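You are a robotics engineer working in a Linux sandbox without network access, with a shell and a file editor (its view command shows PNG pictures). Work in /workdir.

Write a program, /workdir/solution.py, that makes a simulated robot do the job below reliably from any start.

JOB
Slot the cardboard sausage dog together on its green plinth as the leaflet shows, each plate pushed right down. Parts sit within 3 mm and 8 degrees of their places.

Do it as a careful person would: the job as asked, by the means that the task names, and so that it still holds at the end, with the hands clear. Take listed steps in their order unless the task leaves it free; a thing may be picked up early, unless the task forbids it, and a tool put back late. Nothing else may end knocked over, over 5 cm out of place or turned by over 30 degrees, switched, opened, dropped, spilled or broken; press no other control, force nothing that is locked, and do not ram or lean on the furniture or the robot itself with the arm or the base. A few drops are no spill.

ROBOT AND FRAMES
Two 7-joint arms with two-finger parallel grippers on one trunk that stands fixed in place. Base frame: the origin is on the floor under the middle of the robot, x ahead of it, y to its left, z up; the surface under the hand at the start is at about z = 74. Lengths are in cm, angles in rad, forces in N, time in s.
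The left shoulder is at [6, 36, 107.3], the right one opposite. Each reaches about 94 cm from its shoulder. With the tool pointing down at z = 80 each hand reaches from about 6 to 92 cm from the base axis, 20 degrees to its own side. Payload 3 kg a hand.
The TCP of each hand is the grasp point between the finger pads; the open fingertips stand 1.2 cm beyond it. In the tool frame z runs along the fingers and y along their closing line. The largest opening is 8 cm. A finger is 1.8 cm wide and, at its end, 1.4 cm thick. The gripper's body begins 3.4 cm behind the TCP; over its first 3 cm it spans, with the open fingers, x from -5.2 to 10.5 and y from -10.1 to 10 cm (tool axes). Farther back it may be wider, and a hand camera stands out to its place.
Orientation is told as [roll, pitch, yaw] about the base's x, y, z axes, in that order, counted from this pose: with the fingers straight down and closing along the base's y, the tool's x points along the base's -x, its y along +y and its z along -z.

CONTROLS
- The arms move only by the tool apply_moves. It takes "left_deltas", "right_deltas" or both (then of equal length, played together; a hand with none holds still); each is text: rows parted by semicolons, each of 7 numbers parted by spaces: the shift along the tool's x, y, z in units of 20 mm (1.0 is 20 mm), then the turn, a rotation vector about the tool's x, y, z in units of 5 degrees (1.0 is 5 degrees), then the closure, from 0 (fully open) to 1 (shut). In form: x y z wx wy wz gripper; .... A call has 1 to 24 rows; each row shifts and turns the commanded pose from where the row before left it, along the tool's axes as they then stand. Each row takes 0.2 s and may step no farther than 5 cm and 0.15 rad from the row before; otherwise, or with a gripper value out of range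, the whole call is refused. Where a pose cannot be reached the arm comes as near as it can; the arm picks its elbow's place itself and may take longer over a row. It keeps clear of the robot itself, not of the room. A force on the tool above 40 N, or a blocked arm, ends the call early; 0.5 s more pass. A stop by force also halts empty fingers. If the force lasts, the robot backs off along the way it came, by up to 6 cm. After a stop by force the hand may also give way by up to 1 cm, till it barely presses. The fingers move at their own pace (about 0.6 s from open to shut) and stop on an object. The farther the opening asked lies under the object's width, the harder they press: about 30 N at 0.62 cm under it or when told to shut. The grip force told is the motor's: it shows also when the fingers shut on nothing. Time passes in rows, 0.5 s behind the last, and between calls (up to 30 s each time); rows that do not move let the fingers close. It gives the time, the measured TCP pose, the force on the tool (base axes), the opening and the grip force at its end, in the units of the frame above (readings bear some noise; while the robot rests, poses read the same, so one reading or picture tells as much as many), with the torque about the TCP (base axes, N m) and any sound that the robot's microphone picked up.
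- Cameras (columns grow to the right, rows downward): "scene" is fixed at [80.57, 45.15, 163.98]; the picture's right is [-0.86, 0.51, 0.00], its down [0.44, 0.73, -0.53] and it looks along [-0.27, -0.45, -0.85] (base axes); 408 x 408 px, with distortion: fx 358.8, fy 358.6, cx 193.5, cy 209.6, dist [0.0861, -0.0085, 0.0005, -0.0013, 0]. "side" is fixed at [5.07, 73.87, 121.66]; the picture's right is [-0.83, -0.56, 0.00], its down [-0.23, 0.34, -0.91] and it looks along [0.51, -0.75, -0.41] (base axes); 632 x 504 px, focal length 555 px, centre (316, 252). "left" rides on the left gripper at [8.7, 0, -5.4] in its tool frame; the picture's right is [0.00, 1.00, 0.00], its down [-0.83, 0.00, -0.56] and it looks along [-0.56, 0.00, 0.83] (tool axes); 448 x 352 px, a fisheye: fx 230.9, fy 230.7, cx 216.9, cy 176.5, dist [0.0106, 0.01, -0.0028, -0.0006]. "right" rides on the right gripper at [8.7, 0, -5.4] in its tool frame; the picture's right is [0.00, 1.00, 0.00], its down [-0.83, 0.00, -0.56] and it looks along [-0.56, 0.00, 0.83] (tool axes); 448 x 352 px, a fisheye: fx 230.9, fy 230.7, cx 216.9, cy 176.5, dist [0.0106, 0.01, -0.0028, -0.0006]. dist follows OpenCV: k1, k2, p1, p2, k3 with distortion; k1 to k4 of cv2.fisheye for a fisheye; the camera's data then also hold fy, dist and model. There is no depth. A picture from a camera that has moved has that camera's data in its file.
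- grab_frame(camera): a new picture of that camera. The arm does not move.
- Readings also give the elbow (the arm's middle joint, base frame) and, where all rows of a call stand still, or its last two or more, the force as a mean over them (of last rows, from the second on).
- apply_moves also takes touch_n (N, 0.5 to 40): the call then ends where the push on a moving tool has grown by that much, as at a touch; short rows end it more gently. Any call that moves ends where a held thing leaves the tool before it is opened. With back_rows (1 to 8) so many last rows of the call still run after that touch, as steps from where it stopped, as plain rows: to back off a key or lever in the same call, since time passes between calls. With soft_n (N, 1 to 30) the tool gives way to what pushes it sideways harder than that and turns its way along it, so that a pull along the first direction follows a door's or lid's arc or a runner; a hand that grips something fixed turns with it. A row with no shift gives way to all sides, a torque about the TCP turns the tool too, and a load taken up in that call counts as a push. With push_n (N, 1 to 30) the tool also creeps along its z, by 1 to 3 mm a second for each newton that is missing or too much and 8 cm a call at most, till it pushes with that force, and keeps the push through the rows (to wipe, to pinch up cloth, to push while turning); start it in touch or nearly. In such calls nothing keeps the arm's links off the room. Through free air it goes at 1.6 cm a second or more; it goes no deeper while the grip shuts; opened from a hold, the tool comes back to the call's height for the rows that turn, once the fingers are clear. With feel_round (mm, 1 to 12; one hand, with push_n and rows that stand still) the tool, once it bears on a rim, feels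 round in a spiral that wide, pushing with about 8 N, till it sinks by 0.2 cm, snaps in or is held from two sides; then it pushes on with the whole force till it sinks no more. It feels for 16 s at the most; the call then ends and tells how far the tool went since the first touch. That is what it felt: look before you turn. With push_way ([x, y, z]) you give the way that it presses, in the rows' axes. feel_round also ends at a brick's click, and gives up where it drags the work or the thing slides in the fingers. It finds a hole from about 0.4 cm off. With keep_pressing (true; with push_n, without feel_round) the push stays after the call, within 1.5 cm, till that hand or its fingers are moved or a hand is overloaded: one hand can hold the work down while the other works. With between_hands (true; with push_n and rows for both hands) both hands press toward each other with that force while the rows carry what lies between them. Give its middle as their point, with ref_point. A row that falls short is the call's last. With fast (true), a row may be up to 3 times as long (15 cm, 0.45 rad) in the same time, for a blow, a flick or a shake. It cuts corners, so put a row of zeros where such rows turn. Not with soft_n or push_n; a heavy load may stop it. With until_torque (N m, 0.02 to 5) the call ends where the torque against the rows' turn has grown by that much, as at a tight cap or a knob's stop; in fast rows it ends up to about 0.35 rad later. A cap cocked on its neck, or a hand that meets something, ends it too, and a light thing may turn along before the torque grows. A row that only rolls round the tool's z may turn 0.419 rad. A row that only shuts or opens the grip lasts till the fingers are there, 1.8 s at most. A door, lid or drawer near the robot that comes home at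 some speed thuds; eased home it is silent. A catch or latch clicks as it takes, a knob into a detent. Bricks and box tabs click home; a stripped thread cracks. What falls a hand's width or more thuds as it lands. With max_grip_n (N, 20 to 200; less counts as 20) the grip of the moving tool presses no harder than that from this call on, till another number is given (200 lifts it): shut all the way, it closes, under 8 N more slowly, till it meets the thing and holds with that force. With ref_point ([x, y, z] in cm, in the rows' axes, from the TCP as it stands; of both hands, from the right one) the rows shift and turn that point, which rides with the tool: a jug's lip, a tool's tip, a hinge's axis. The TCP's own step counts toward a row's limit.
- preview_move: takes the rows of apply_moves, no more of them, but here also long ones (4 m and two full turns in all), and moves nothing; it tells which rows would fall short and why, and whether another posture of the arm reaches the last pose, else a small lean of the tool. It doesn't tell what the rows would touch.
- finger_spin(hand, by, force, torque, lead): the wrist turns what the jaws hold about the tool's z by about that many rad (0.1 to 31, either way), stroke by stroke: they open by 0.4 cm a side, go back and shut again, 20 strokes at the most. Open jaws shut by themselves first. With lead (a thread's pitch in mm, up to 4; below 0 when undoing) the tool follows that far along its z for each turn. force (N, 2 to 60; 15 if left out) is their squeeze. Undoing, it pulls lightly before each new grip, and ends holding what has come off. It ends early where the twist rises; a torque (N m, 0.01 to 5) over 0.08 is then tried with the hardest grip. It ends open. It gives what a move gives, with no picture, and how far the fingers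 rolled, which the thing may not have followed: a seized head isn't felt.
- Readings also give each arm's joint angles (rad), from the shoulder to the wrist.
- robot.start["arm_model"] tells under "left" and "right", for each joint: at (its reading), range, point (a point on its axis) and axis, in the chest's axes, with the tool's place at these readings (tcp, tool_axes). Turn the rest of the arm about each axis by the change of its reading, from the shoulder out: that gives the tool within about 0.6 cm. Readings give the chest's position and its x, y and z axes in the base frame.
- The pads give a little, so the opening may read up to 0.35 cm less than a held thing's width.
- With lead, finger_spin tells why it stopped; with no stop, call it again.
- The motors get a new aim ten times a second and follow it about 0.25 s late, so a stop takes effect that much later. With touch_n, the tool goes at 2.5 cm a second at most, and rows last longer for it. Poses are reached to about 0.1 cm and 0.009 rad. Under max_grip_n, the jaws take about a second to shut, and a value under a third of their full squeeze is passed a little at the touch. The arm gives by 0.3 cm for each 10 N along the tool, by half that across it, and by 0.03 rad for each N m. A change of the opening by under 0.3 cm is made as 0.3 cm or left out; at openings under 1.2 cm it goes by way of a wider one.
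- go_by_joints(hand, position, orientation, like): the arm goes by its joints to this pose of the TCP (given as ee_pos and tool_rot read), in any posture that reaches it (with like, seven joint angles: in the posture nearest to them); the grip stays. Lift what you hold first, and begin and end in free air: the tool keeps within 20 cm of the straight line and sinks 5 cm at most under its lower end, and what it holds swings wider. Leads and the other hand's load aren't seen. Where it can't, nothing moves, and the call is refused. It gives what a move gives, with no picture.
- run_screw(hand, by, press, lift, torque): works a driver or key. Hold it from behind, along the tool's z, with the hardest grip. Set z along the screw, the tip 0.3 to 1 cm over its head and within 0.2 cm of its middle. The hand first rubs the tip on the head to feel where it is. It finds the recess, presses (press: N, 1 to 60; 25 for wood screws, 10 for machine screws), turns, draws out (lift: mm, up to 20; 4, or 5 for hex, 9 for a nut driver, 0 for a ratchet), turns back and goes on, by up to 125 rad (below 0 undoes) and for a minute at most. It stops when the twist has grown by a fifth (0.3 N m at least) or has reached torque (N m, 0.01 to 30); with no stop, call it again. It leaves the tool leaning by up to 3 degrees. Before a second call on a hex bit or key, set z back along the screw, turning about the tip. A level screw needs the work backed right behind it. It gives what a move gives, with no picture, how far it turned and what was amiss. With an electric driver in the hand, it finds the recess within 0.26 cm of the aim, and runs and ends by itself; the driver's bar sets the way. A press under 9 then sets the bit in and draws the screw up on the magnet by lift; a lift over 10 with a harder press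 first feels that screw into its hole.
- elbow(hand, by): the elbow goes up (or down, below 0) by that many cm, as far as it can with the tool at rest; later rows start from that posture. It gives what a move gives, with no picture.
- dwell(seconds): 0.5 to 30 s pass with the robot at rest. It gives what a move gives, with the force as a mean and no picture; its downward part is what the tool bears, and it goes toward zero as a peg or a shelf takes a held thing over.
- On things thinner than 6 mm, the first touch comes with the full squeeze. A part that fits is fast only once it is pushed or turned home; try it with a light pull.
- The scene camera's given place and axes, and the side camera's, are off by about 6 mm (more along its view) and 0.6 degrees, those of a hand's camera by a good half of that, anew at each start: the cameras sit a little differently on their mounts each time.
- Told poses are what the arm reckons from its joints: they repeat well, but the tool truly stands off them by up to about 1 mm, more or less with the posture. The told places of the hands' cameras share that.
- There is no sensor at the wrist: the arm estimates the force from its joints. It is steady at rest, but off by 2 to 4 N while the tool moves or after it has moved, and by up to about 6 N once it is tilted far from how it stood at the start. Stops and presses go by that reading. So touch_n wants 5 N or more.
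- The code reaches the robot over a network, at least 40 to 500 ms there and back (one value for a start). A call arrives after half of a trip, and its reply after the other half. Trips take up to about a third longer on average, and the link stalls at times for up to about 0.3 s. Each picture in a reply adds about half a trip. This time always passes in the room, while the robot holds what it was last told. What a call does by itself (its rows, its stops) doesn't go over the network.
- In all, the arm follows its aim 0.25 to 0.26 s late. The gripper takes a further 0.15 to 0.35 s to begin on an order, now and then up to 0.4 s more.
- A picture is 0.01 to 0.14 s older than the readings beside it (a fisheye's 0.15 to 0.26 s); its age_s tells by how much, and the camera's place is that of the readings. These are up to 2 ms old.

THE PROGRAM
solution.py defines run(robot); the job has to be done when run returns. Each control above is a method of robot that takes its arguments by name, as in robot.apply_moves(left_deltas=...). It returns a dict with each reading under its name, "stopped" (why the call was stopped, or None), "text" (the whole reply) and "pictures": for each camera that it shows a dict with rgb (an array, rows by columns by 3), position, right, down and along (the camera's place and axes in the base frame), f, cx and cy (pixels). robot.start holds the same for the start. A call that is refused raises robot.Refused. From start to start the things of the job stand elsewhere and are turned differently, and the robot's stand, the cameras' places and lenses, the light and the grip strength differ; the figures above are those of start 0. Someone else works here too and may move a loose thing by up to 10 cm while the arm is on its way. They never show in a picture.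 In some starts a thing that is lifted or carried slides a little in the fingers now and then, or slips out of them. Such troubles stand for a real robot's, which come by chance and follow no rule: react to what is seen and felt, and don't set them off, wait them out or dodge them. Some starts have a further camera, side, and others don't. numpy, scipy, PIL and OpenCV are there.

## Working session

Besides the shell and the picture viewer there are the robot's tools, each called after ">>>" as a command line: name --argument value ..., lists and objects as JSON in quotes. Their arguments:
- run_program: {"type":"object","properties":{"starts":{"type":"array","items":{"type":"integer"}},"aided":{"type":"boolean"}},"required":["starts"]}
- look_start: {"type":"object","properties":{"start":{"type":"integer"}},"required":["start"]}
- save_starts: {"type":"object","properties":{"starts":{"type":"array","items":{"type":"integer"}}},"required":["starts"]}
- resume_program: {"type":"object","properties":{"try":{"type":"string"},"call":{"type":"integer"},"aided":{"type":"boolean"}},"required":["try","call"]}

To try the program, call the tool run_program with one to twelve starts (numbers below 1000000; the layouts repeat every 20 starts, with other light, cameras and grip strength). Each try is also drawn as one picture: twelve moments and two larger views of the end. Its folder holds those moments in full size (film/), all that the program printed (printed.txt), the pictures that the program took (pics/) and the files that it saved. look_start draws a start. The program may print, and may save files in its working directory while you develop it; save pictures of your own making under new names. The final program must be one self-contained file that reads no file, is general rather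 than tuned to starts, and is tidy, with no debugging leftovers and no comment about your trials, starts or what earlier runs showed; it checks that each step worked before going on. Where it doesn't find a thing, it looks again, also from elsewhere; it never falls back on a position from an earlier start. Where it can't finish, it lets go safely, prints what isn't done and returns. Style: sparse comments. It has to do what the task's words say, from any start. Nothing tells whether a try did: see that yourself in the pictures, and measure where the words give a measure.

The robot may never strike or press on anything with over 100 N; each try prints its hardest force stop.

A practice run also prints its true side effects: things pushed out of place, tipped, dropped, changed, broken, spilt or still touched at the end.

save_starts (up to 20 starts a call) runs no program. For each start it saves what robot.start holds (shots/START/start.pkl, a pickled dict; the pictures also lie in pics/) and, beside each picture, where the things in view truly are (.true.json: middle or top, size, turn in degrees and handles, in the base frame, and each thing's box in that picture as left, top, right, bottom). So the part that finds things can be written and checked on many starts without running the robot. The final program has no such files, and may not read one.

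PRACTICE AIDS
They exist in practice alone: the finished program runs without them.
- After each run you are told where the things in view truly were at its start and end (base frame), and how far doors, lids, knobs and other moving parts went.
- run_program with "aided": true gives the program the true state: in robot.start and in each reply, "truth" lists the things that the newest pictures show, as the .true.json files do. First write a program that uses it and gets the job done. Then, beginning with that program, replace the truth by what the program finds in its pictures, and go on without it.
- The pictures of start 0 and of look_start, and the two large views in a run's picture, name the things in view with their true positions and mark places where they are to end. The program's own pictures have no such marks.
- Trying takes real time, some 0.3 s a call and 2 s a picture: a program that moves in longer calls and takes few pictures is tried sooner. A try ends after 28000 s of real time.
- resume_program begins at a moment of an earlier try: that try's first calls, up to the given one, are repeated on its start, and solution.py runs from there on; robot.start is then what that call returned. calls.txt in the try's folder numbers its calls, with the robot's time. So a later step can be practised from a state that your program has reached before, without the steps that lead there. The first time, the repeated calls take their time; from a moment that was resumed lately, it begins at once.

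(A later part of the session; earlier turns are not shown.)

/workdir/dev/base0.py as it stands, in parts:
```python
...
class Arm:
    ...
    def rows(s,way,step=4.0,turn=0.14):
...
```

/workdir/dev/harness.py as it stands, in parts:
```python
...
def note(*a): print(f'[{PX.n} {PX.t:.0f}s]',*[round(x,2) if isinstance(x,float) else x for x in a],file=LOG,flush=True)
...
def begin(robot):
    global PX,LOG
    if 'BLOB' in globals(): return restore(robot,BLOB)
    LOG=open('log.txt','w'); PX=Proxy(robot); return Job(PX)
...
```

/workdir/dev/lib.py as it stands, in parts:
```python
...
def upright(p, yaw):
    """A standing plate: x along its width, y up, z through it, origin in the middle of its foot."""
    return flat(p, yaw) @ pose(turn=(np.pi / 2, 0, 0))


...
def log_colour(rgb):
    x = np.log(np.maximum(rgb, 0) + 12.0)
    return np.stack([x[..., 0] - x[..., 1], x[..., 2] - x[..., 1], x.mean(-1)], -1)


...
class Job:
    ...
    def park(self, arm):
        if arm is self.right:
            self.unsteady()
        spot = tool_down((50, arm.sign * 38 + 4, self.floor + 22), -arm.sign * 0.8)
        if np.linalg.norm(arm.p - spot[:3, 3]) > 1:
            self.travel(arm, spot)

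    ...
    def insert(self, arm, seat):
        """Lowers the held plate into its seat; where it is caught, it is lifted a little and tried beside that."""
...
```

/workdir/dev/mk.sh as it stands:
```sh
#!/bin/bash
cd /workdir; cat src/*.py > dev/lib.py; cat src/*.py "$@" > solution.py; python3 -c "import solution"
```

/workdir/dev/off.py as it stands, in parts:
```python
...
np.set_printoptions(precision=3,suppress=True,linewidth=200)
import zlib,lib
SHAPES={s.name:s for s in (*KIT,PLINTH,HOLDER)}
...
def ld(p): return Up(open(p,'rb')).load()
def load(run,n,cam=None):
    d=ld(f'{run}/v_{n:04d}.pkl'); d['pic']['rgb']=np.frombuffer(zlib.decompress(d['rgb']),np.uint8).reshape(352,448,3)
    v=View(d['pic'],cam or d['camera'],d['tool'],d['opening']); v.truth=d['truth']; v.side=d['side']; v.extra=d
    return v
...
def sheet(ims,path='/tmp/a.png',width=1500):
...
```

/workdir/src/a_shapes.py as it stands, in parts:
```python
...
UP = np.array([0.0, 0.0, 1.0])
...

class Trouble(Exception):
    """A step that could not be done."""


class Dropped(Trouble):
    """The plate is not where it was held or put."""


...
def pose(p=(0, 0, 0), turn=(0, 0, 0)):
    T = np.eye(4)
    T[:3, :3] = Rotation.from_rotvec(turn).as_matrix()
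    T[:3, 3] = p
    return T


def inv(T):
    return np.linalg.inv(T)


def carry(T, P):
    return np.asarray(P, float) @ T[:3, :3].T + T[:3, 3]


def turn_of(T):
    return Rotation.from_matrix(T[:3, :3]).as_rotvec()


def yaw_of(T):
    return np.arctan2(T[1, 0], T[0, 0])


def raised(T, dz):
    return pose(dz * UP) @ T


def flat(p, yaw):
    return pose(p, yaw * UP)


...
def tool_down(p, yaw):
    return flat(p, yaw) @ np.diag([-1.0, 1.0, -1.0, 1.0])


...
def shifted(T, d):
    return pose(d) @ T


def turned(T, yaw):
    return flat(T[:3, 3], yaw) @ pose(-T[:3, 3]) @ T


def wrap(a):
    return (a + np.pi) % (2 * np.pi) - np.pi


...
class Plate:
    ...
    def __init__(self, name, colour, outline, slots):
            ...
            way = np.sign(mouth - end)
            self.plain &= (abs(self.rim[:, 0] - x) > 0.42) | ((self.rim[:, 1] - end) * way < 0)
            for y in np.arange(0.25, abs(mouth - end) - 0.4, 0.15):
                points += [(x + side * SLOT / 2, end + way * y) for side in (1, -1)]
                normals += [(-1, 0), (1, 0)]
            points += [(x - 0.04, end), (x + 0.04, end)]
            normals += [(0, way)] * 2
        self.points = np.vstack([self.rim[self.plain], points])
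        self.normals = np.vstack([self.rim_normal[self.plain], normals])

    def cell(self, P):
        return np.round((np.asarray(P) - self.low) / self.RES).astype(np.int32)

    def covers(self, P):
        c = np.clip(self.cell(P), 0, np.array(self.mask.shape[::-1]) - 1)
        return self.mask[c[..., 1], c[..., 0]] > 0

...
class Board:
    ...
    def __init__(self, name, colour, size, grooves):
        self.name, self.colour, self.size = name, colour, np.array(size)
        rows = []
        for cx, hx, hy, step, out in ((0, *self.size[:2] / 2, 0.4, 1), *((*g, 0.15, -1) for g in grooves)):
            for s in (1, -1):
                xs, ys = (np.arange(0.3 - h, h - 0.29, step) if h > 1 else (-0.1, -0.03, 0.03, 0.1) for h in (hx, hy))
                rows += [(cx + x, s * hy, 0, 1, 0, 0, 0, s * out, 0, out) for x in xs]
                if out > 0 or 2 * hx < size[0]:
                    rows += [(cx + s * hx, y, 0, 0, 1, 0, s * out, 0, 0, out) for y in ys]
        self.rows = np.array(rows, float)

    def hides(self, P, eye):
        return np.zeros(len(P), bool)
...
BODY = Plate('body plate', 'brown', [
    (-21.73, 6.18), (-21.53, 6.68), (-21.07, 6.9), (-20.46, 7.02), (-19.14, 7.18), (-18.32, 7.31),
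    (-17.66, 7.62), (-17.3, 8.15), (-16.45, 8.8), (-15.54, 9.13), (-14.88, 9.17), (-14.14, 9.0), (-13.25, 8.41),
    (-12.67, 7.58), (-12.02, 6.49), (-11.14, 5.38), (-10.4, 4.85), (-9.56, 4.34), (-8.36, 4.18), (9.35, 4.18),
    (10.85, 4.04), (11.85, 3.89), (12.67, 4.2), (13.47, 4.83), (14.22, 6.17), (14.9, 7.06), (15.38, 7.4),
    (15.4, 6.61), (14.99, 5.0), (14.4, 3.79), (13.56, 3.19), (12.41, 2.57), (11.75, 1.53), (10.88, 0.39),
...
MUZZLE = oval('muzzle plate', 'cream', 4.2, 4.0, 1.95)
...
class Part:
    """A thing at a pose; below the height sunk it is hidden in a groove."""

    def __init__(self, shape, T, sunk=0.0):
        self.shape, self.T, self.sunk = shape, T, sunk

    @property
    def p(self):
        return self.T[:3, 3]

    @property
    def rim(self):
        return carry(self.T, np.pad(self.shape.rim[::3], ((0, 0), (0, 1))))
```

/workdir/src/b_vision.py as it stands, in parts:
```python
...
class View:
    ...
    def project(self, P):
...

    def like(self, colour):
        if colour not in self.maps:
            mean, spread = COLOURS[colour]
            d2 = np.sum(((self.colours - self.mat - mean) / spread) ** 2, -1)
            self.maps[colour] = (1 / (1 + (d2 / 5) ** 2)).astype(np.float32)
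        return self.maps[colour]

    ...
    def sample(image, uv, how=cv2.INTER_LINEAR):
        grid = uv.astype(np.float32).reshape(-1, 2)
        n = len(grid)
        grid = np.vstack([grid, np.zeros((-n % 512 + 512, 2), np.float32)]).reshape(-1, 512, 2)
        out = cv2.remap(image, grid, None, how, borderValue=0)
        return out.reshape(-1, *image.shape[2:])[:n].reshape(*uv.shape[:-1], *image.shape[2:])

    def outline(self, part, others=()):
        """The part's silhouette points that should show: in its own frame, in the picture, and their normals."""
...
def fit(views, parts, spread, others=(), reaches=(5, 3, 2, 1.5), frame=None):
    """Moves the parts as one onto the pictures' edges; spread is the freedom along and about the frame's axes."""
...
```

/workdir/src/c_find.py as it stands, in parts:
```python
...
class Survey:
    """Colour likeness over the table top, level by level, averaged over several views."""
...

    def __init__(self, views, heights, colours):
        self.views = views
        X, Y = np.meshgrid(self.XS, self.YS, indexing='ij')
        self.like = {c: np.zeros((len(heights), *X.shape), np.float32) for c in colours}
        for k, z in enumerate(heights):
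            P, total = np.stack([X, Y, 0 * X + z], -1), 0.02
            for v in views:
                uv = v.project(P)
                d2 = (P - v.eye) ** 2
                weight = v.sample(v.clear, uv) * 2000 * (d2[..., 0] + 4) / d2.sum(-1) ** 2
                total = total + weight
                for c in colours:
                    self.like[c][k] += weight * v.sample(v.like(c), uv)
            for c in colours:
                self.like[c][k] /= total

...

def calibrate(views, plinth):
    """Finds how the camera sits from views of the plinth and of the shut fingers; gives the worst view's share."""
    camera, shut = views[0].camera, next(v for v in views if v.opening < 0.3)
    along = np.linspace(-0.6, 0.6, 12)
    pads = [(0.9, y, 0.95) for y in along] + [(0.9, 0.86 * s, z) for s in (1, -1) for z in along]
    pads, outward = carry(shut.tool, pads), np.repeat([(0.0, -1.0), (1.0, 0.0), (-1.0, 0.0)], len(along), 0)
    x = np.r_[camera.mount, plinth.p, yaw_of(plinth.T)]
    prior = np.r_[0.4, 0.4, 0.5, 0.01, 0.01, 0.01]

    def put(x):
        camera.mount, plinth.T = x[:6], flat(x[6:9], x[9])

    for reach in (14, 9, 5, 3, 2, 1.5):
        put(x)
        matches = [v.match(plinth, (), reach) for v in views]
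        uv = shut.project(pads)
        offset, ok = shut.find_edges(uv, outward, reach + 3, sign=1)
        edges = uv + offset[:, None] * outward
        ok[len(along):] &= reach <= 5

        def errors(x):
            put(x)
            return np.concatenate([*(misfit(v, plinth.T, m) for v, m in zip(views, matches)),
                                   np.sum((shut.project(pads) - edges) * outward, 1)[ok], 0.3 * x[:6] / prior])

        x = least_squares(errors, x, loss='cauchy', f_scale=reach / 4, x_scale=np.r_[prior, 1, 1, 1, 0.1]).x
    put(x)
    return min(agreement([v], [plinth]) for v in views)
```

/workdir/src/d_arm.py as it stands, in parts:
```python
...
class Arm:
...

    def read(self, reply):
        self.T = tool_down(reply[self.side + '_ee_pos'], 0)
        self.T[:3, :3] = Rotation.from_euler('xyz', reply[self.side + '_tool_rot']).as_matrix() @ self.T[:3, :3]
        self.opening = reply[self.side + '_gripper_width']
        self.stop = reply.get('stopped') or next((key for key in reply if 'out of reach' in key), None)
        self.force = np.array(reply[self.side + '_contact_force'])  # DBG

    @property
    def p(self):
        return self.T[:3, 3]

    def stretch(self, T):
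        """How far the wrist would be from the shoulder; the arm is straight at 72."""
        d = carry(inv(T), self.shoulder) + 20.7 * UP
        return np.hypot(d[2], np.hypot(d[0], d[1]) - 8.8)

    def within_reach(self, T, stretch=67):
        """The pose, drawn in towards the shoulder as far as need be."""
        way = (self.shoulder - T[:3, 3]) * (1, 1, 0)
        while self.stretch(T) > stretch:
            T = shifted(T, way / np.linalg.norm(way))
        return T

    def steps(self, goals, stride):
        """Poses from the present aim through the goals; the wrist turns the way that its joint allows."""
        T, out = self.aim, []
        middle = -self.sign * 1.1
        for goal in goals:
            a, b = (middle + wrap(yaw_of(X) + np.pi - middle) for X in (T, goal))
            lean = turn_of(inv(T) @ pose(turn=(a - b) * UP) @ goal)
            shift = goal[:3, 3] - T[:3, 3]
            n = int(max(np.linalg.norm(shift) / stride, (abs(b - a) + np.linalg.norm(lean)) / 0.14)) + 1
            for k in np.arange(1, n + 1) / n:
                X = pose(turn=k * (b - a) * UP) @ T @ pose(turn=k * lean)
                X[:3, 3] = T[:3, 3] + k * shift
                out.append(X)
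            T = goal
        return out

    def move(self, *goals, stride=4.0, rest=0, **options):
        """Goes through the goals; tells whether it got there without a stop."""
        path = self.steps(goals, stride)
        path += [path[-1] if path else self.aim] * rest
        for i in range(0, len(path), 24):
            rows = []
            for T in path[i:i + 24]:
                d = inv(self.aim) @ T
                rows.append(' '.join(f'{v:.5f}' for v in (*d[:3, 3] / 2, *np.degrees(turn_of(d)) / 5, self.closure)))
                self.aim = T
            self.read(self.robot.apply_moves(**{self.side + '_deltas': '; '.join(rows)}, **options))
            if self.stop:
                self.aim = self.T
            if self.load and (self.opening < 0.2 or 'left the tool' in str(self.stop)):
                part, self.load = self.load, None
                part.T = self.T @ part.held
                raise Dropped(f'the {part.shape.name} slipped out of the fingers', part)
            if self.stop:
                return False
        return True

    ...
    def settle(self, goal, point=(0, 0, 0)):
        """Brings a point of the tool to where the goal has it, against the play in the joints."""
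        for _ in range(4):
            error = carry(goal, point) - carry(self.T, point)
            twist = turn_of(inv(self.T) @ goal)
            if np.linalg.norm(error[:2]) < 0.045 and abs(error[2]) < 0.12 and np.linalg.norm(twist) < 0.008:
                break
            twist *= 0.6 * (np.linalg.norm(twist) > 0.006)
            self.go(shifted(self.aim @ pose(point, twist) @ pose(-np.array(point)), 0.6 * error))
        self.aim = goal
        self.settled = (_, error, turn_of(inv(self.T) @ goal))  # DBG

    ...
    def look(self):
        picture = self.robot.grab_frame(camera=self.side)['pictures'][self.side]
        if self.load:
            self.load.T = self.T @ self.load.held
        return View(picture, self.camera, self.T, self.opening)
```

View /workdir/start0/pics/000_scene.png

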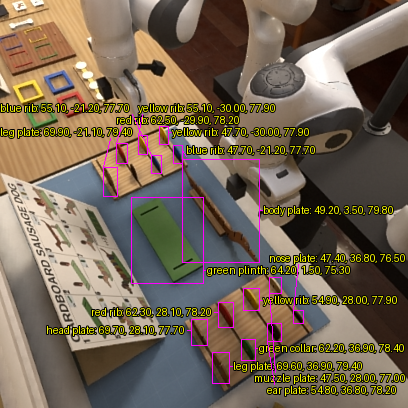

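View /workdir/start0/pics/000_side.png

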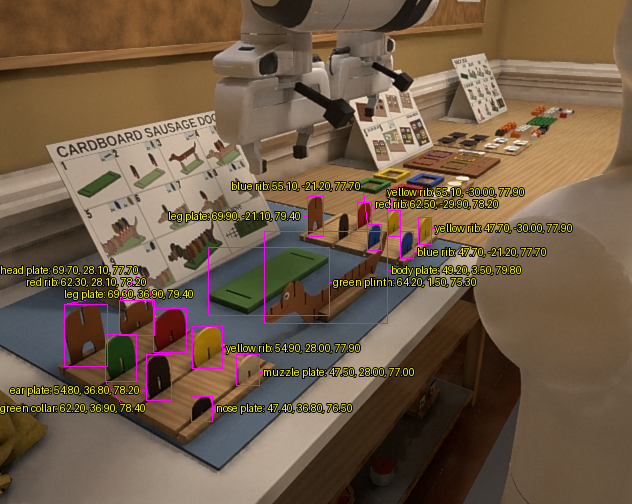

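```bash
cd /workdir && cp -r src dev/src_018 && python3 - <<'E'
import re
p='src/a_shapes.py'; s=open(p).read()
s=s.replace('''def raised(T, dz):''','''def heading(tool):
    """A tool's turn about the vertical, however far it leans."""
    _, _, z, w = Rotation.from_matrix(tool[:3, :3] * (-1, 1, -1)).as_quat()
    return 2 * np.arctan2(z, w)


def raised(T, dz):''')
open(p,'w').write(s)
p='src/d_arm.py'; s=open(p).read()
s=s.replace("wrap(yaw_of(X) + np.pi - middle)","wrap(heading(X) - middle)")
open(p,'w').write(s)
E
cat > dev/t_g.py <<'E'

def run(robot):
    J=begin(robot)
    for a in J.arms: print(a.side, robot.start['arm_model'][a.side]['range'], np.round(robot.start['arm_model'][a.side]['at'],2))
    def prev(a,*goals):
        path=a.steps(goals,4); idx=np.unique(np.linspace(0,len(path)-1,min(24,len(path))).round().astype(int)); T=a.aim; rows=[]
        for i in idx:
            d=inv(T)@path[i]; T=path[i]
            rows.append(' '.join(f'{v:.5f}' for v in (*d[:3, 3] / 2, *np.degrees(turn_of(d)) / 5, a.closure)))
        return robot.preview_move(**{a.side+'_deltas':'; '.join(rows)})
    J.floor=74.6
    J.park(J.right); J.park(J.left)
    a=J.left
    for y in (0,2.0):
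        r=prev(a,tool_down((55,20,84),y)); print({k:v for k,v in r.items() if k!='pictures'})
    for a in J.arms:
        for p in ((45,0),(55,25*a.sign),(70,10*a.sign),(68,35*a.sign)):
            print(a.side,p,''.join('.' if 'short' not in prev(a,tool_down((*p,78),np.radians(y)))['text'] else 'x' for y in range(-180,180,10)))
    for a in J.arms:
        for yaw in (1.57,1.2,0.8):
            T=tool_down((46,2,97),-a.sign*yaw); H=T@pose(turn=(0,-np.pi/2,0))
            r=prev(a,T,H); print(a.side,yaw,H[:3,2],H[:3,0],r['text'][:200])
E
dev/mk.sh dev/harness.py dev/t_g.py
```

```text
(no output)
```

>>> run_program --starts '[0]' --aided true

```text
start 0: the program ran to its end; ended at 19 s after 298 calls; force stops 0; side effects: none; picture: runs/019_start0/film.png
truly, at the start (base frame, cm): green plinth middle [64.2, 1.5, 75.3], turned -90.0 degrees; body plate middle [49.2, 3.5, 79.8], turned -90.0 degrees; leg plate middle [69.6, 36.9, 79.4], turned -90.0 degrees; leg plate middle [69.9, -21.1, 79.4], turned -90.0 degrees; red rib middle [62.3, 28.1, 78.2], turned -90.0 degrees; yellow rib middle [54.9, 28.0, 77.9], turned -90.0 degrees; red rib middle [62.5, -29.9, 78.2], turned -90.0 degrees; yellow rib middle [55.1, -30.0, 77.9], turned -90.0 degrees; blue rib middle [47.7, -21.2, 77.7], turned -90.0 degrees; yellow rib middle [47.7, -30.0, 77.9], turned -90.0 degrees; blue rib middle [55.1, -21.2, 77.7], turned -90.0 degrees; green collar middle [62.2, 36.9, 78.4], turned -90.0 degrees; head plate middle [69.7, 28.1, 77.7], turned -90.0 degrees; muzzle plate middle [47.5, 28.0, 77.0], turned -90.0 degrees; nose plate middle [47.4, 36.8, 76.5], turned -90.0 degrees; ear plate middle [54.8, 36.8, 78.2], turned -90.0 degrees
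truly, at the end (base frame, cm): green plinth middle [64.2, 1.5, 75.3], turned -90.0 degrees; body plate middle [49.2, 3.5, 79.8], turned -90.0 degrees; leg plate middle [69.6, 36.9, 79.4], turned -90.0 degrees; leg plate middle [69.9, -21.1, 79.4], turned -90.0 degrees; red rib middle [62.3, 28.1, 78.2], turned -90.0 degrees; yellow rib middle [54.9, 28.0, 77.9], turned -90.0 degrees; red rib middle [62.5, -29.9, 78.2], turned -90.0 degrees; yellow rib middle [55.1, -30.0, 77.9], turned -90.0 degrees; blue rib middle [47.7, -21.2, 77.7], turned -90.0 degrees; yellow rib middle [47.7, -30.0, 77.9], turned -90.0 degrees; blue rib middle [55.1, -21.2, 77.7], turned -90.0 degrees; green collar middle [62.2, 36.9, 78.4], turned -90.0 degrees; head plate middle [69.7, 28.1, 77.7], turned -90.0 degrees; muzzle plate middle [47.5, 28.0, 77.0], turned -90.0 degrees; nose plate middle [47.4, 36.8, 76.5], turned -90.0 degrees; ear plate middle [54.8, 36.8, 78.2], turned -90.0 degrees
': [5.4, 0.4, 5.8], 'yaw': -90.0, 'tilt': 0, 'foot_top_z': [75.0, 80.8]}, {'name': 'red rib', 'centre': [62.5, -29.9, 78.2], 'size': [5.8, 0.4, 6.4], 'yaw': -90.0, 'tilt': 0, 'foot_top_z': [75.0, 81.4]}, {'name': 'yellow rib', 'centre': [55.1, -30.0, 77.9], 'size': [5.4, 0.4, 5.8], 'yaw': -90.0, 'tilt': 0, 'foot_top_z': [75.0, 80.8]}, {'name': 'blue rib', 'centre': [47.7, -21.2, 77.7], 'size': [5.0, 0.4, 5.4], 'yaw': -90.0, 'tilt': 0, 'foot_top_z': [75.0, 80.4]}, {'name': 'yellow rib', 'centre': [47.7, -30.0, 77.9], 'size': [5.4, 0.4, 5.8], 'yaw': -90.0, 'tilt': 0, 'foot_top_z': [75.0, 80.8]}, {'name': 'blue rib', 'centre': [55.1, -21.2, 77.7], 'size': [5.0, 0.4, 5.4], 'yaw': -90.0, 'tilt': 0, 'foot_top_z': [75.0, 80.4]}, {'name': 'green collar', 'centre': [62.2, 36.9, 78.4], 'size': [4.4, 0.4, 6.8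], 'yaw': -90.0, 'tilt': 0, 'foot_top_z': [75.0, 81.8]}, {'name': 'head plate', 'centre': [69.7, 28.1, 77.7], 'size': [6.2, 0.4, 5.4], 'yaw': -90.0, 'tilt': 0, 'foot_top_z': [75.0, 80.4]}, {'name': 'muzzle plate', 'centre': [47.5, 28.0, 77.0], 'size': [4.2, 0.4, 4.0], 'yaw': -90.0, 'tilt': 0, 'foot_top_z': [75.0, 79.0]}, {'name': 'nose plate', 'centre': [47.4, 36.8, 76.5], 'size': [3.0, 0.4, 3.0], 'yaw': -90.0, 'tilt': 0, 'foot_top_z': [75.0, 78.0]}, {'name': 'ear plate', 'centre': [54.8, 36.8, 78.2], 'size': [3.6, 0.4, 6.4], 'yaw': -90.0, 'tilt': 0, 'foot_top_z': [75.0, 81.4]}]}
left (45, 0) ....................................
left (55, 25) ....................................
left (70, 10) ....................................
left (68, 35) ....................................
right (45, 0) ....................................
right (55, -25) ....................................
right (70, -10) ....................................
right (68, -35) ....................................
left 1.57 [ 0. -1. -0.] [-0.  0. -1.] every row is in reach
left 1.2 [ 0.36 -0.93 -0.  ] [-0.  0. -1.] every row is in reach
left 0.8 [ 0.7  -0.72 -0.  ] [-0.  0. -1.] left hand would fall short: row 21, 22, 23 (row 21: joint 5 at its end (1 is at the shoulder); short by 0.1 cm and 0.07 rad; another posture of the arm reaches the last pose)
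right 1.57 [ 0.  1. -0.] [-0. -0. -1.] every row is in reach
right 1.2 [ 0.36  0.93 -0.  ] [-0. -0. -1.] every row is in reach
right 0.8 [ 0.7   0.72 -0.  ] [-0. -0. -1.] right hand would fall short: row 20, 21, 22 (row 20: joint 5 at its end (1 is at the shoulder); short by 0.0 cm and 0.087 rad; another posture of the arm reaches the last pose)
```

```bash
cd /workdir && cut -c1-420 runs/019_start0/printed.txt | head -4
```

```text
left [[-2.86234, 2.86234], [-1.72788, 1.72788], [-2.86234, 2.86234], [0.10472, 3.03687], [-2.86234, 2.86234], [-0.57596, 3.12414], [-3.64774, 2.07694]] [ 0.33 -0.13  0.09  2.33  0.01  0.94  0.42]
right [[-2.86234, 2.86234], [-1.72788, 1.72788], [-2.86234, 2.86234], [0.10472, 3.03687], [-2.86234, 2.86234], [-0.57596, 3.12414], [-3.64774, 2.07694]] [ 0.17  0.08  0.09  2.09 -0.01  0.96  0.26]
{'stopped': None, 'text': 'every row is in reach', 'every row is in reach': '', 'truth': [{'name': 'green plinth', 'centre': [64.2, 1.5, 75.3], 'size': [25.0, 9.0, 1.4], 'yaw': -90.0, 'tilt': 0, 'foot_top_z': [74.6, 76.0]}, {'name': 'body plate', 'centre': [49.2, 3.5, 79.8], 'size': [37.0, 0.4, 9.2], 'yaw': -90.0, 'tilt': 0, 'foot_top_z': [75.2, 84.4]}, {'name': 'leg plate', 'centre': [69.6, 36.9, 79.4], 'size': [5.6
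{'stopped': None, 'text': 'every row is in reach', 'every row is in reach': '', 'truth': [{'name': 'green plinth', 'centre': [64.2, 1.5, 75.3], 'size': [25.0, 9.0, 1.4], 'yaw': -90.0, 'tilt': 0, 'foot_top_z': [74.6, 76.0]}, {'name': 'body plate', 'centre': [49.2, 3.5, 79.8], 'size': [37.0, 0.4, 9.2], 'yaw': -90.0, 'tilt': 0, 'foot_top_z': [75.2, 84.4]}, {'name': 'leg plate', 'centre': [69.6, 36.9, 79.4], 'size': [5.6
```

```bash
cd /workdir && python3 - <<'E'
p='src/a_shapes.py'; s=open(p).read()
s=s.replace('''class Trouble(Exception):
    """A step that could not be done."""


class Dropped(Trouble):
    """The plate is not where it was held or put."""
''','''class Trouble(Exception):
    """A step that did not work, and the place that needs another look."""

    def __init__(self, message, place=None):
        super().__init__(message)
        self.place = place
''')
s=s.replace('''def turned(T, yaw):
    return flat(T[:3, 3], yaw) @ pose(-T[:3, 3]) @ T
''','''def about(p, turn):
    return pose(p, turn) @ pose(-np.asarray(p, float))


def turned(T, yaw):
    return about(T[:3, 3], yaw * UP) @ T


def grid(xs, ys, z=0.0):
    return np.array([(x, y, z) for x in xs for y in ys], float)
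''')
s=s.replace('''        self.normals = np.vstack([self.rim_normal[self.plain], normals])
''','''        self.normals = np.vstack([self.rim_normal[self.plain], normals])
        face = grid(*(np.arange(a, b, 0.2) for a, b in zip(outline.min(0), outline.max(0))))
        self.face = face[self.covers(face[:, :2])]
        self.hull = np.pad(self.rim[::3], ((0, 0), (0, 1)))
        self.centre = np.r_[(outline.min(0) + outline.max(0)) / 2, 0]
''')
s=s.replace('''        self.rows = np.array(rows, float)
''','''        self.rows = np.array(rows, float)
        self.hull = grid(*(np.linspace(-a / 2, a / 2, int(a) + 2) for a in size[:2]))
''')
s=s.replace('''    """A thing at a pose; below the height sunk it is hidden in a groove."""

    def __init__(self, shape, T, sunk=0.0):
        self.shape, self.T, self.sunk = shape, T, sunk
''','''    """A thing at a pose; below the height sunk it is hidden in a groove, and a stray plate may lie anyhow."""

    def __init__(self, shape, T, sunk=0.0, stray=False):
        self.shape, self.T, self.sunk, self.stray = shape, T, sunk, stray
        self.held = None
''')
s=s.replace('''    @property
    def rim(self):
        return carry(self.T, np.pad(self.shape.rim[::3], ((0, 0), (0, 1))))
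''','''    @property
    def centre(self):
        return carry(self.T, self.shape.centre)

    @property
    def hull(self):
        return carry(self.T, self.shape.hull)
''')
open(p,'w').write(s)

p='src/b_vision.py'; s=open(p).read()
s=s.replace('''    def like(self, colour):''','''    def clear_of(self, plates):
        clear = self.clear.copy()
        for part, z in product(plates, (-0.25, 0, 0.25)):
            ring = self.project(part.hull + z * part.T[:3, 2]).round().astype(np.int32)
            cv2.fillPoly(clear, [ring], 0)
            cv2.polylines(clear, [ring], True, 0, 2)
        return clear

    def like(self, colour):''')
open(p,'w').write(s)

p='src/c_find.py'; s=open(p).read()
s=s.replace('''    def __init__(self, views, heights, colours):
        self.views = views
        X, Y''','''    def __init__(self, views, heights, colours, known=(), sides=(1, 0, 0)):
        clear = [v.clear_of(known) for v in views]
        X, Y''')
s=s.replace('''            for v in views:
                uv = v.project(P)
                d2 = (P - v.eye) ** 2
                weight = v.sample(v.clear, uv) * 2000 * (d2[..., 0] + 4) / d2.sum(-1) ** 2
''','''            for v, mask in zip(views, clear):
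                uv = v.project(P)
                d2 = (P - v.eye) ** 2
                weight = v.sample(mask, uv) * 2000 * (d2 @ sides + 4) / d2.sum(-1) ** 2
''')
s=s.replace('''def __init__(self, views, heights, colours, known=(), sides=(1, 0, 0)):''','''def __init__(self, views, heights, colours, known=(), sides=(1, 0, 0), doubt=0.02):''').replace('''0 * X + z], -1), 0.02''','''0 * X + z], -1), doubt''')
s=s.replace('''def calibrate(views, plinth):''','''def stray_poses(like, origin, shape):
    """Poses in which a plate fills a volume of colour likeness best, by climbing from random ones."""
    rng = np.random.default_rng(0)
    inside = shape.face[rng.choice(len(shape.face), 70, replace=False)]
    around = np.pad(shape.rim + 0.6 * shape.rim_normal, ((0, 0), (0, 1)))[::len(shape.rim) // 40]
    points = np.vstack([inside, around]) - shape.centre
    weights = np.r_[np.full(len(inside), 1 / len(inside)), np.full(len(around), -0.8 / len(around))]
    like = np.pad(like.transpose(1, 2, 0), 1)

    def score(p, R):
        cells = ((p[:, None] + points @ R.as_matrix().transpose(0, 2, 1) - origin) / Survey.STEP + 1.5).astype(int)
        return like[tuple(np.clip(cells, 0, np.array(like.shape) - 1).T)].T @ weights

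    cells = np.argwhere(like > 0.5 * like.max(initial=0.1))
    if not len(cells):
        return []
    R = Rotation.random(40000, rng)
    p = origin + Survey.STEP * (rng.choice(cells, len(R)) - 1) - R.apply(rng.choice(inside, len(R)) - shape.centre)
    best, radius = score(p, R), np.linalg.norm(points, axis=1).mean()
    for count, size in zip(np.geomspace(3000, 500, 120).astype(int), np.geomspace(0.7, 0.1, 120)):
        keep = np.argsort(-best)[:count]
        p, R, best = p[keep], R[keep], best[keep]
        q = p + rng.normal(0, size / 2, p.shape)
        S = R * Rotation.from_rotvec(rng.normal(0, size / np.array([2.5, radius, radius]), p.shape))
        new = score(q, S)
        better = new > best
        p[better], best[better] = q[better], new[better]
        R = Rotation.from_quat(np.where(better[:, None], S.as_quat(), R.as_quat()))
    out = []
    for i in np.argsort(-best):
        T = pose(p[i], R[i].as_rotvec())
        if best[i] > 0.15 and all(np.linalg.norm(p[i] - X[:3, 3]) > 2 or abs(T[:3, 2] @ X[:3, 2]) < 0.9 for X in out):
            out.append(T)
            note('   cand', best[i], T[:3, 3], T[:3, 2]) if len(out) < 5 else 0  # DBG
    return [T @ pose(-shape.centre) for T in out[:4]]


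def fit_stray(views, part, others, reaches):
    frame = part.T @ pose(part.shape.centre)
    return fit(views, [part], (0.5, 0.5, 0.5, 0.15, 0.15, 0.15), others, reaches, frame)


def find_stray(views, shape, floor, others):
    """A plate that stands, leans or lies anywhere, or None."""
    heights = floor + np.arange(0.2, 17, Survey.STEP)
    like = Survey(views, heights, [shape.colour], others, (1, 1, 1), 2.0).like[shape.colour]
    ranked = []
    for T in stray_poses(like, np.array([Survey.XS[0], Survey.YS[0], heights[0]]), shape):
        for k in range(1 if shape is BODY else 8):
            part = Part(shape, T @ about(shape.centre, k * np.pi / 4 * UP), stray=True)
            ranked.append((fit_stray(views, part, others, (8, 5, 3, 2)), part))
        note('   fits', np.array([r[0] for r in ranked[-8:]]))  # DBG
        if max(r[0] for r in ranked) > 0.75:
            break
    seen, part = max(ranked, key=lambda r: r[0], default=(0, None))
    return part if seen > 0.5 else None


def calibrate(views, plinth):''')
open(p,'w').write(s)
p='src/d_arm.py'; s=open(p).read()
s=s.replace('''                part.T = self.T @ part.held
                raise Dropped(f'the {part.shape.name} slipped out of the fingers', part)''','''                raise Trouble(f'the {part.shape.name} slipped out of the fingers', self.p)''')
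s=s.replace("shifted(self.aim @ pose(point, twist) @ pose(-np.array(point)), 0.6 * error)","shifted(self.aim @ about(point, twist), 0.6 * error)")
open(p,'w').write(s)
E
dev/mk.sh; sed -i 's/^import zlib,lib/import zlib,lib,time\nlib.note=print/' dev/off.py
cat > dev/f1.py <<'E'
import sys; sys.path.insert(0,'/workdir/dev')
from off import *
run='runs/018_start5'
J,n=ld(run+'/ck_0337.pkl')
vs=[load(run,int(f[-8:-4])) for f in sorted(glob.glob(run+'/v_033*.pkl'))]
print(len(vs),[t for t in vs[-1].truth if 'muzz' in t['name']])
t=time.time(); p=find_stray(vs,MUZZLE,J.floor,J.plates); print(time.time()-t, p and (p.centre,p.T[:3,1],p.T[:3,2]))
ims=[]
for v in vs:
    ims.append(np.clip(v.rgb*1.2,0,255).astype(np.uint8)); 
for v in vs:
    ims.append(np.dstack([v.like('cream')*255,v.like('cream')*255,(1-v.clear_of(J.plates))*255]).astype(np.uint8))
sheet(ims,width=1820)
E
python3 dev/f1.py
```

```text
4 [{'name': 'muzzle plate', 'centre': [53.6, 33.0, 77.0], 'size': [4.2, 0.4, 4.0], 'yaw': -89.0, 'tilt': 0, 'foot_top_z': [75.0, 79.0]}]
   cand 0.6999131654605032 [56.734 26.164 90.881] [-0.367  0.063 -0.928]
   cand 0.6877398798768481 [44.63  18.632 90.682] [ 0.523 -0.115 -0.844]
   cand 0.6731175946314184 [43.075 34.407 91.422] [ 0.129  0.002 -0.992]
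   cand 0.6590111039176821 [44.967 18.488 89.961] [-0.143  0.732 -0.666]
   fits [0.256 0.    0.28  0.    0.307 0.386 0.196 0.129]
   fits [0.462 0.557 0.605 0.385 0.541 0.493 0.618 0.592]
   fits [0.194 0.161 0.259 0.204 0.28  0.1   0.167 0.161]
   fits [0.32  0.526 0.336 0.372 0.457 0.495 0.41  0.418]
4.846936464309692 (array([44.738, 19.113, 91.06 ]), array([-0.763, -0.59 , -0.264]), array([ 0.423, -0.147, -0.894]))
```

View /tmp/a.png

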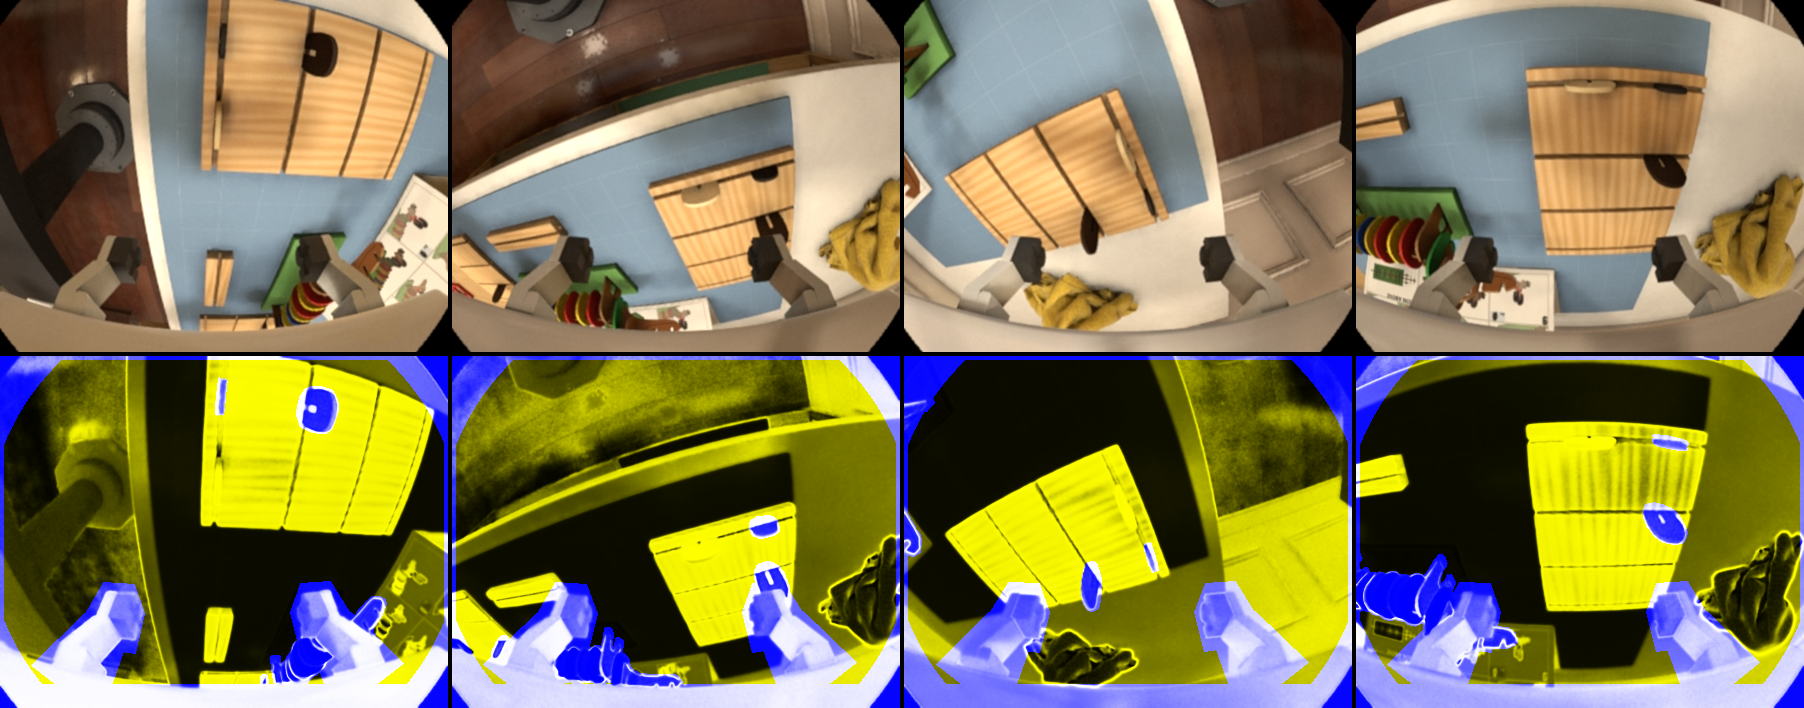

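```bash
cd /workdir && cat > dev/f2.py <<'E'
import sys; sys.path.insert(0,'/workdir/dev')
from off import *
ims=[]
for run,ns in (('018_start5',None),('018_start10',0),('018_start13',0),('018_start17',0),('018_start19',0)):
    run='runs/'+run
    fs=sorted(glob.glob(run+'/v_033*.pkl'))[1:4:2] if ns is None else sorted(glob.glob(run+'/v_*.pkl'))[2:4]
    for f in fs:
        v=load(run,int(f[-8:-4])); c=log_colour(cv2.GaussianBlur(v.rgb,(0,0),1.0))-v.mat
        w=(v.like('wood')>0.8)&(v.clear>0); m=np.median(c[w],0); w&=abs(c[...,2]-m[2])<0.25
        C=np.cov(c[w].T)
        t=[t for t in v.truth if 'muzz' in t['name']][0]
        P=carry(upright(t['centre'],np.radians(t['yaw'])),grid(np.r_[-1.5:-0.5:0.2,0.6:1.6:0.2],np.arange(0,1.2,0.2)))
        s=v.sample(c.astype(np.float32),v.project(P))
        print(run[-7:],'wood',m,np.sqrt(np.diag(C)),'slope',C[:2,2]/C[2,2],'muz-wood',np.median(s,0)-m)
        d=c-m; e=d[...,0]-C[0,2]/C[2,2]*d[...,2]
        ims.append(np.dstack([np.clip(-e/0.12,0,1)*v.like('cream')*255]*3).astype(np.uint8))
sheet(ims,width=2300)
E
python3 dev/f2.py
```

```text
_start5 wood [ 0.349 -0.45  -0.024] [0.054 0.11  0.144] slope [ 0.075 -0.208] muz-wood [-0.001 -0.018 -0.174]
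_start5 wood [ 0.378 -0.5   -0.082] [0.052 0.095 0.137] slope [-0.155  0.171] muz-wood [-0.045  0.036 -0.069]
start10 wood [ 0.402 -0.493 -0.211] [0.065 0.113 0.142] slope [-0.239  0.345] muz-wood [ 0.     0.025 -0.131]
start10 wood [ 0.334 -0.38  -0.044] [0.062 0.123 0.137] slope [ 0.081 -0.268] muz-wood [ 0.008 -0.084 -0.252]
start13 wood [ 0.356 -0.459 -0.05 ] [0.076 0.124 0.125] slope [-0.281  0.39 ] muz-wood [-0.049  0.018  0.026]
start13 wood [ 0.259 -0.277  0.037] [0.061 0.112 0.12 ] slope [-0.141  0.112] muz-wood [ 0.06  -0.166 -0.202]
start17 wood [ 0.379 -0.486 -0.056] [0.063 0.112 0.118] slope [-0.216  0.28 ] muz-wood [-0.087  0.062  0.222]
start17 wood [ 0.303 -0.313 -0.09 ] [0.051 0.11  0.144] slope [ 0.039 -0.249] muz-wood [ 0.027 -0.16   0.073]
start19 wood [ 0.36  -0.466 -0.114] [0.074 0.126 0.142] slope [-0.268  0.347] muz-wood [-0.061  0.041  0.197]
start19 wood [ 0.283 -0.296 -0.136] [0.056 0.119 0.154] slope [ 0.08  -0.278] muz-wood [ 0.028 -0.152  0.059]
```

View /tmp/a.png

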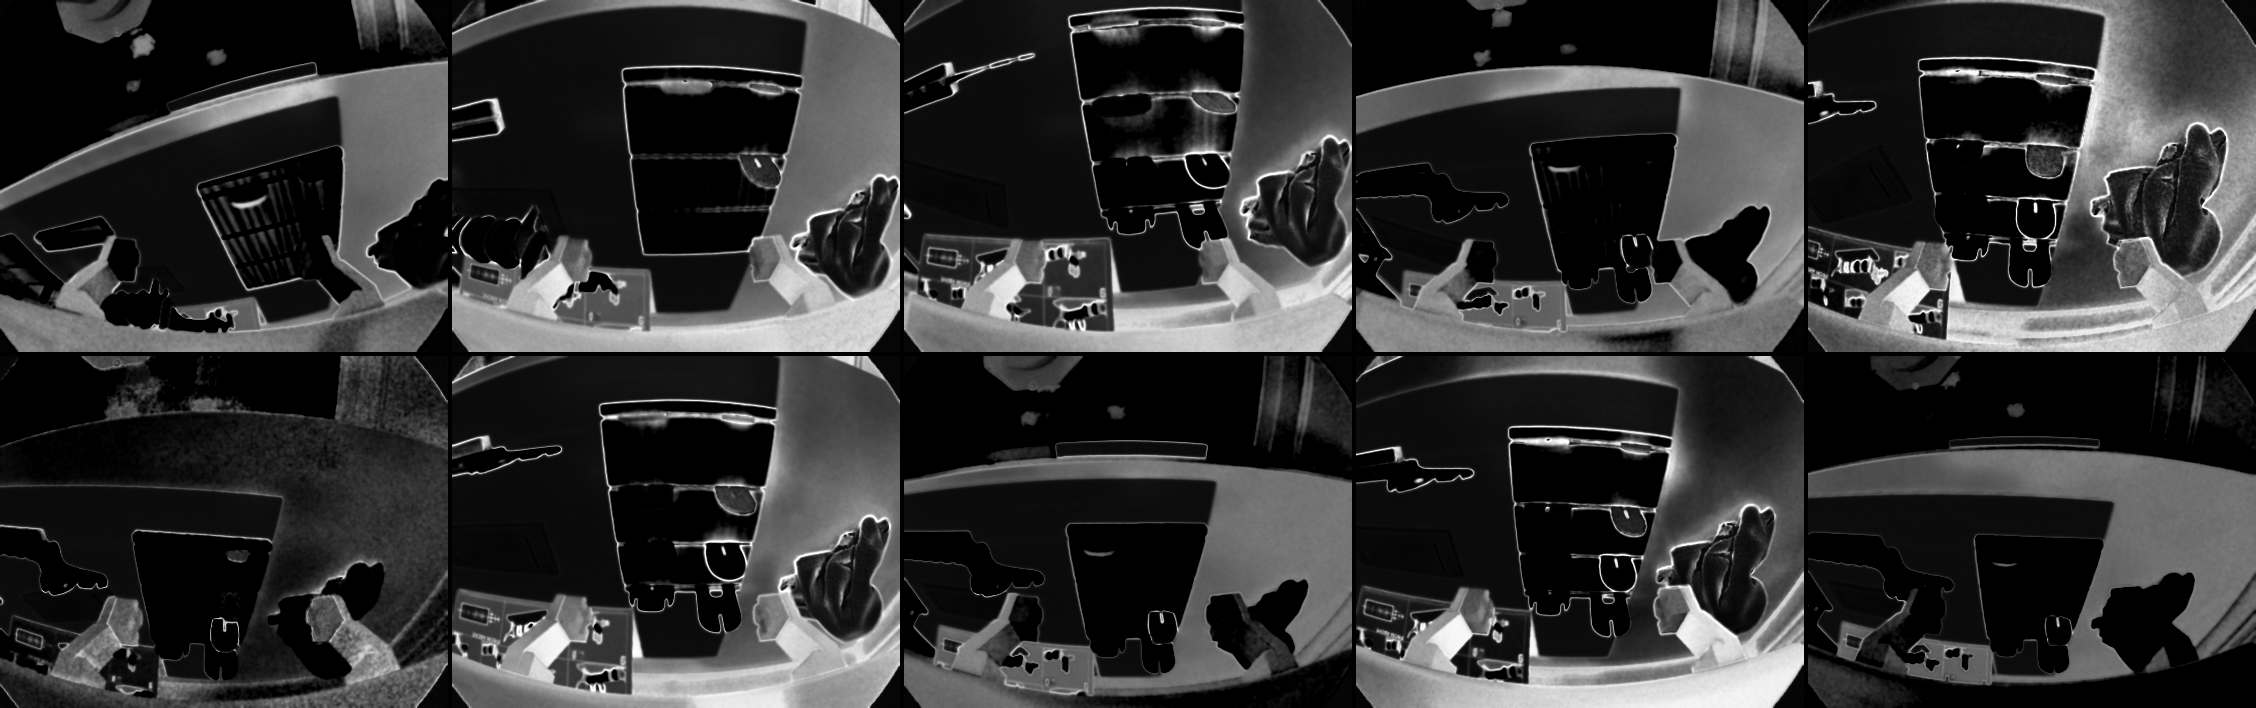

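```bash
cd /workdir && cat > dev/f2.py <<'E'
import sys; sys.path.insert(0,'/workdir/dev')
from off import *
ims=[]
for run,ns in (('018_start5',None),('018_start10',0),('018_start13',0),('018_start17',0),('018_start19',0)):
    run='runs/'+run
    fs=sorted(glob.glob(run+'/v_033*.pkl'))[1:4:2] if ns is None else sorted(glob.glob(run+'/v_*.pkl'))[2:4]
    for f in fs:
        v=load(run,int(f[-8:-4])); c=v.colours
        b=lambda x,s: cv2.GaussianBlur(x,(0,0),s)
        rough=b(abs(b(c[...,2],1.0)-b(c[...,2],2.0)),2.0)
        w=(v.like('wood')>0.8)&(v.clear>0)
        print(np.percentile(rough[w],[10,50]), np.median(rough[v.like('wood')<0.05]))
        im=np.dstack([v.like('cream')/(1+(rough/0.004)**4)*255]*3).astype(np.uint8)
        uv=v.project(carry(v.tool,[(3.2,y,-3.4) for y in np.linspace(-10,10,21)]))
        cv2.polylines(im,[uv.round().astype(np.int32)],False,(255,0,0),1)
        ims.append(im)
sheet(ims,width=2300)
E
python3 dev/f2.py
```

```text
[0.005 0.022] 0.054726943
[0.008 0.014] 0.06679073
[0.007 0.014] 0.026141664
[0.005 0.024] 0.02983032
[0.003 0.014] 0.03203108
[0.002 0.015] 0.032522045
[0.007 0.015] 0.02434113
[0.004 0.024] 0.02831491
[0.006 0.017] 0.038618144
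[0.002 0.024] 0.039692592
```

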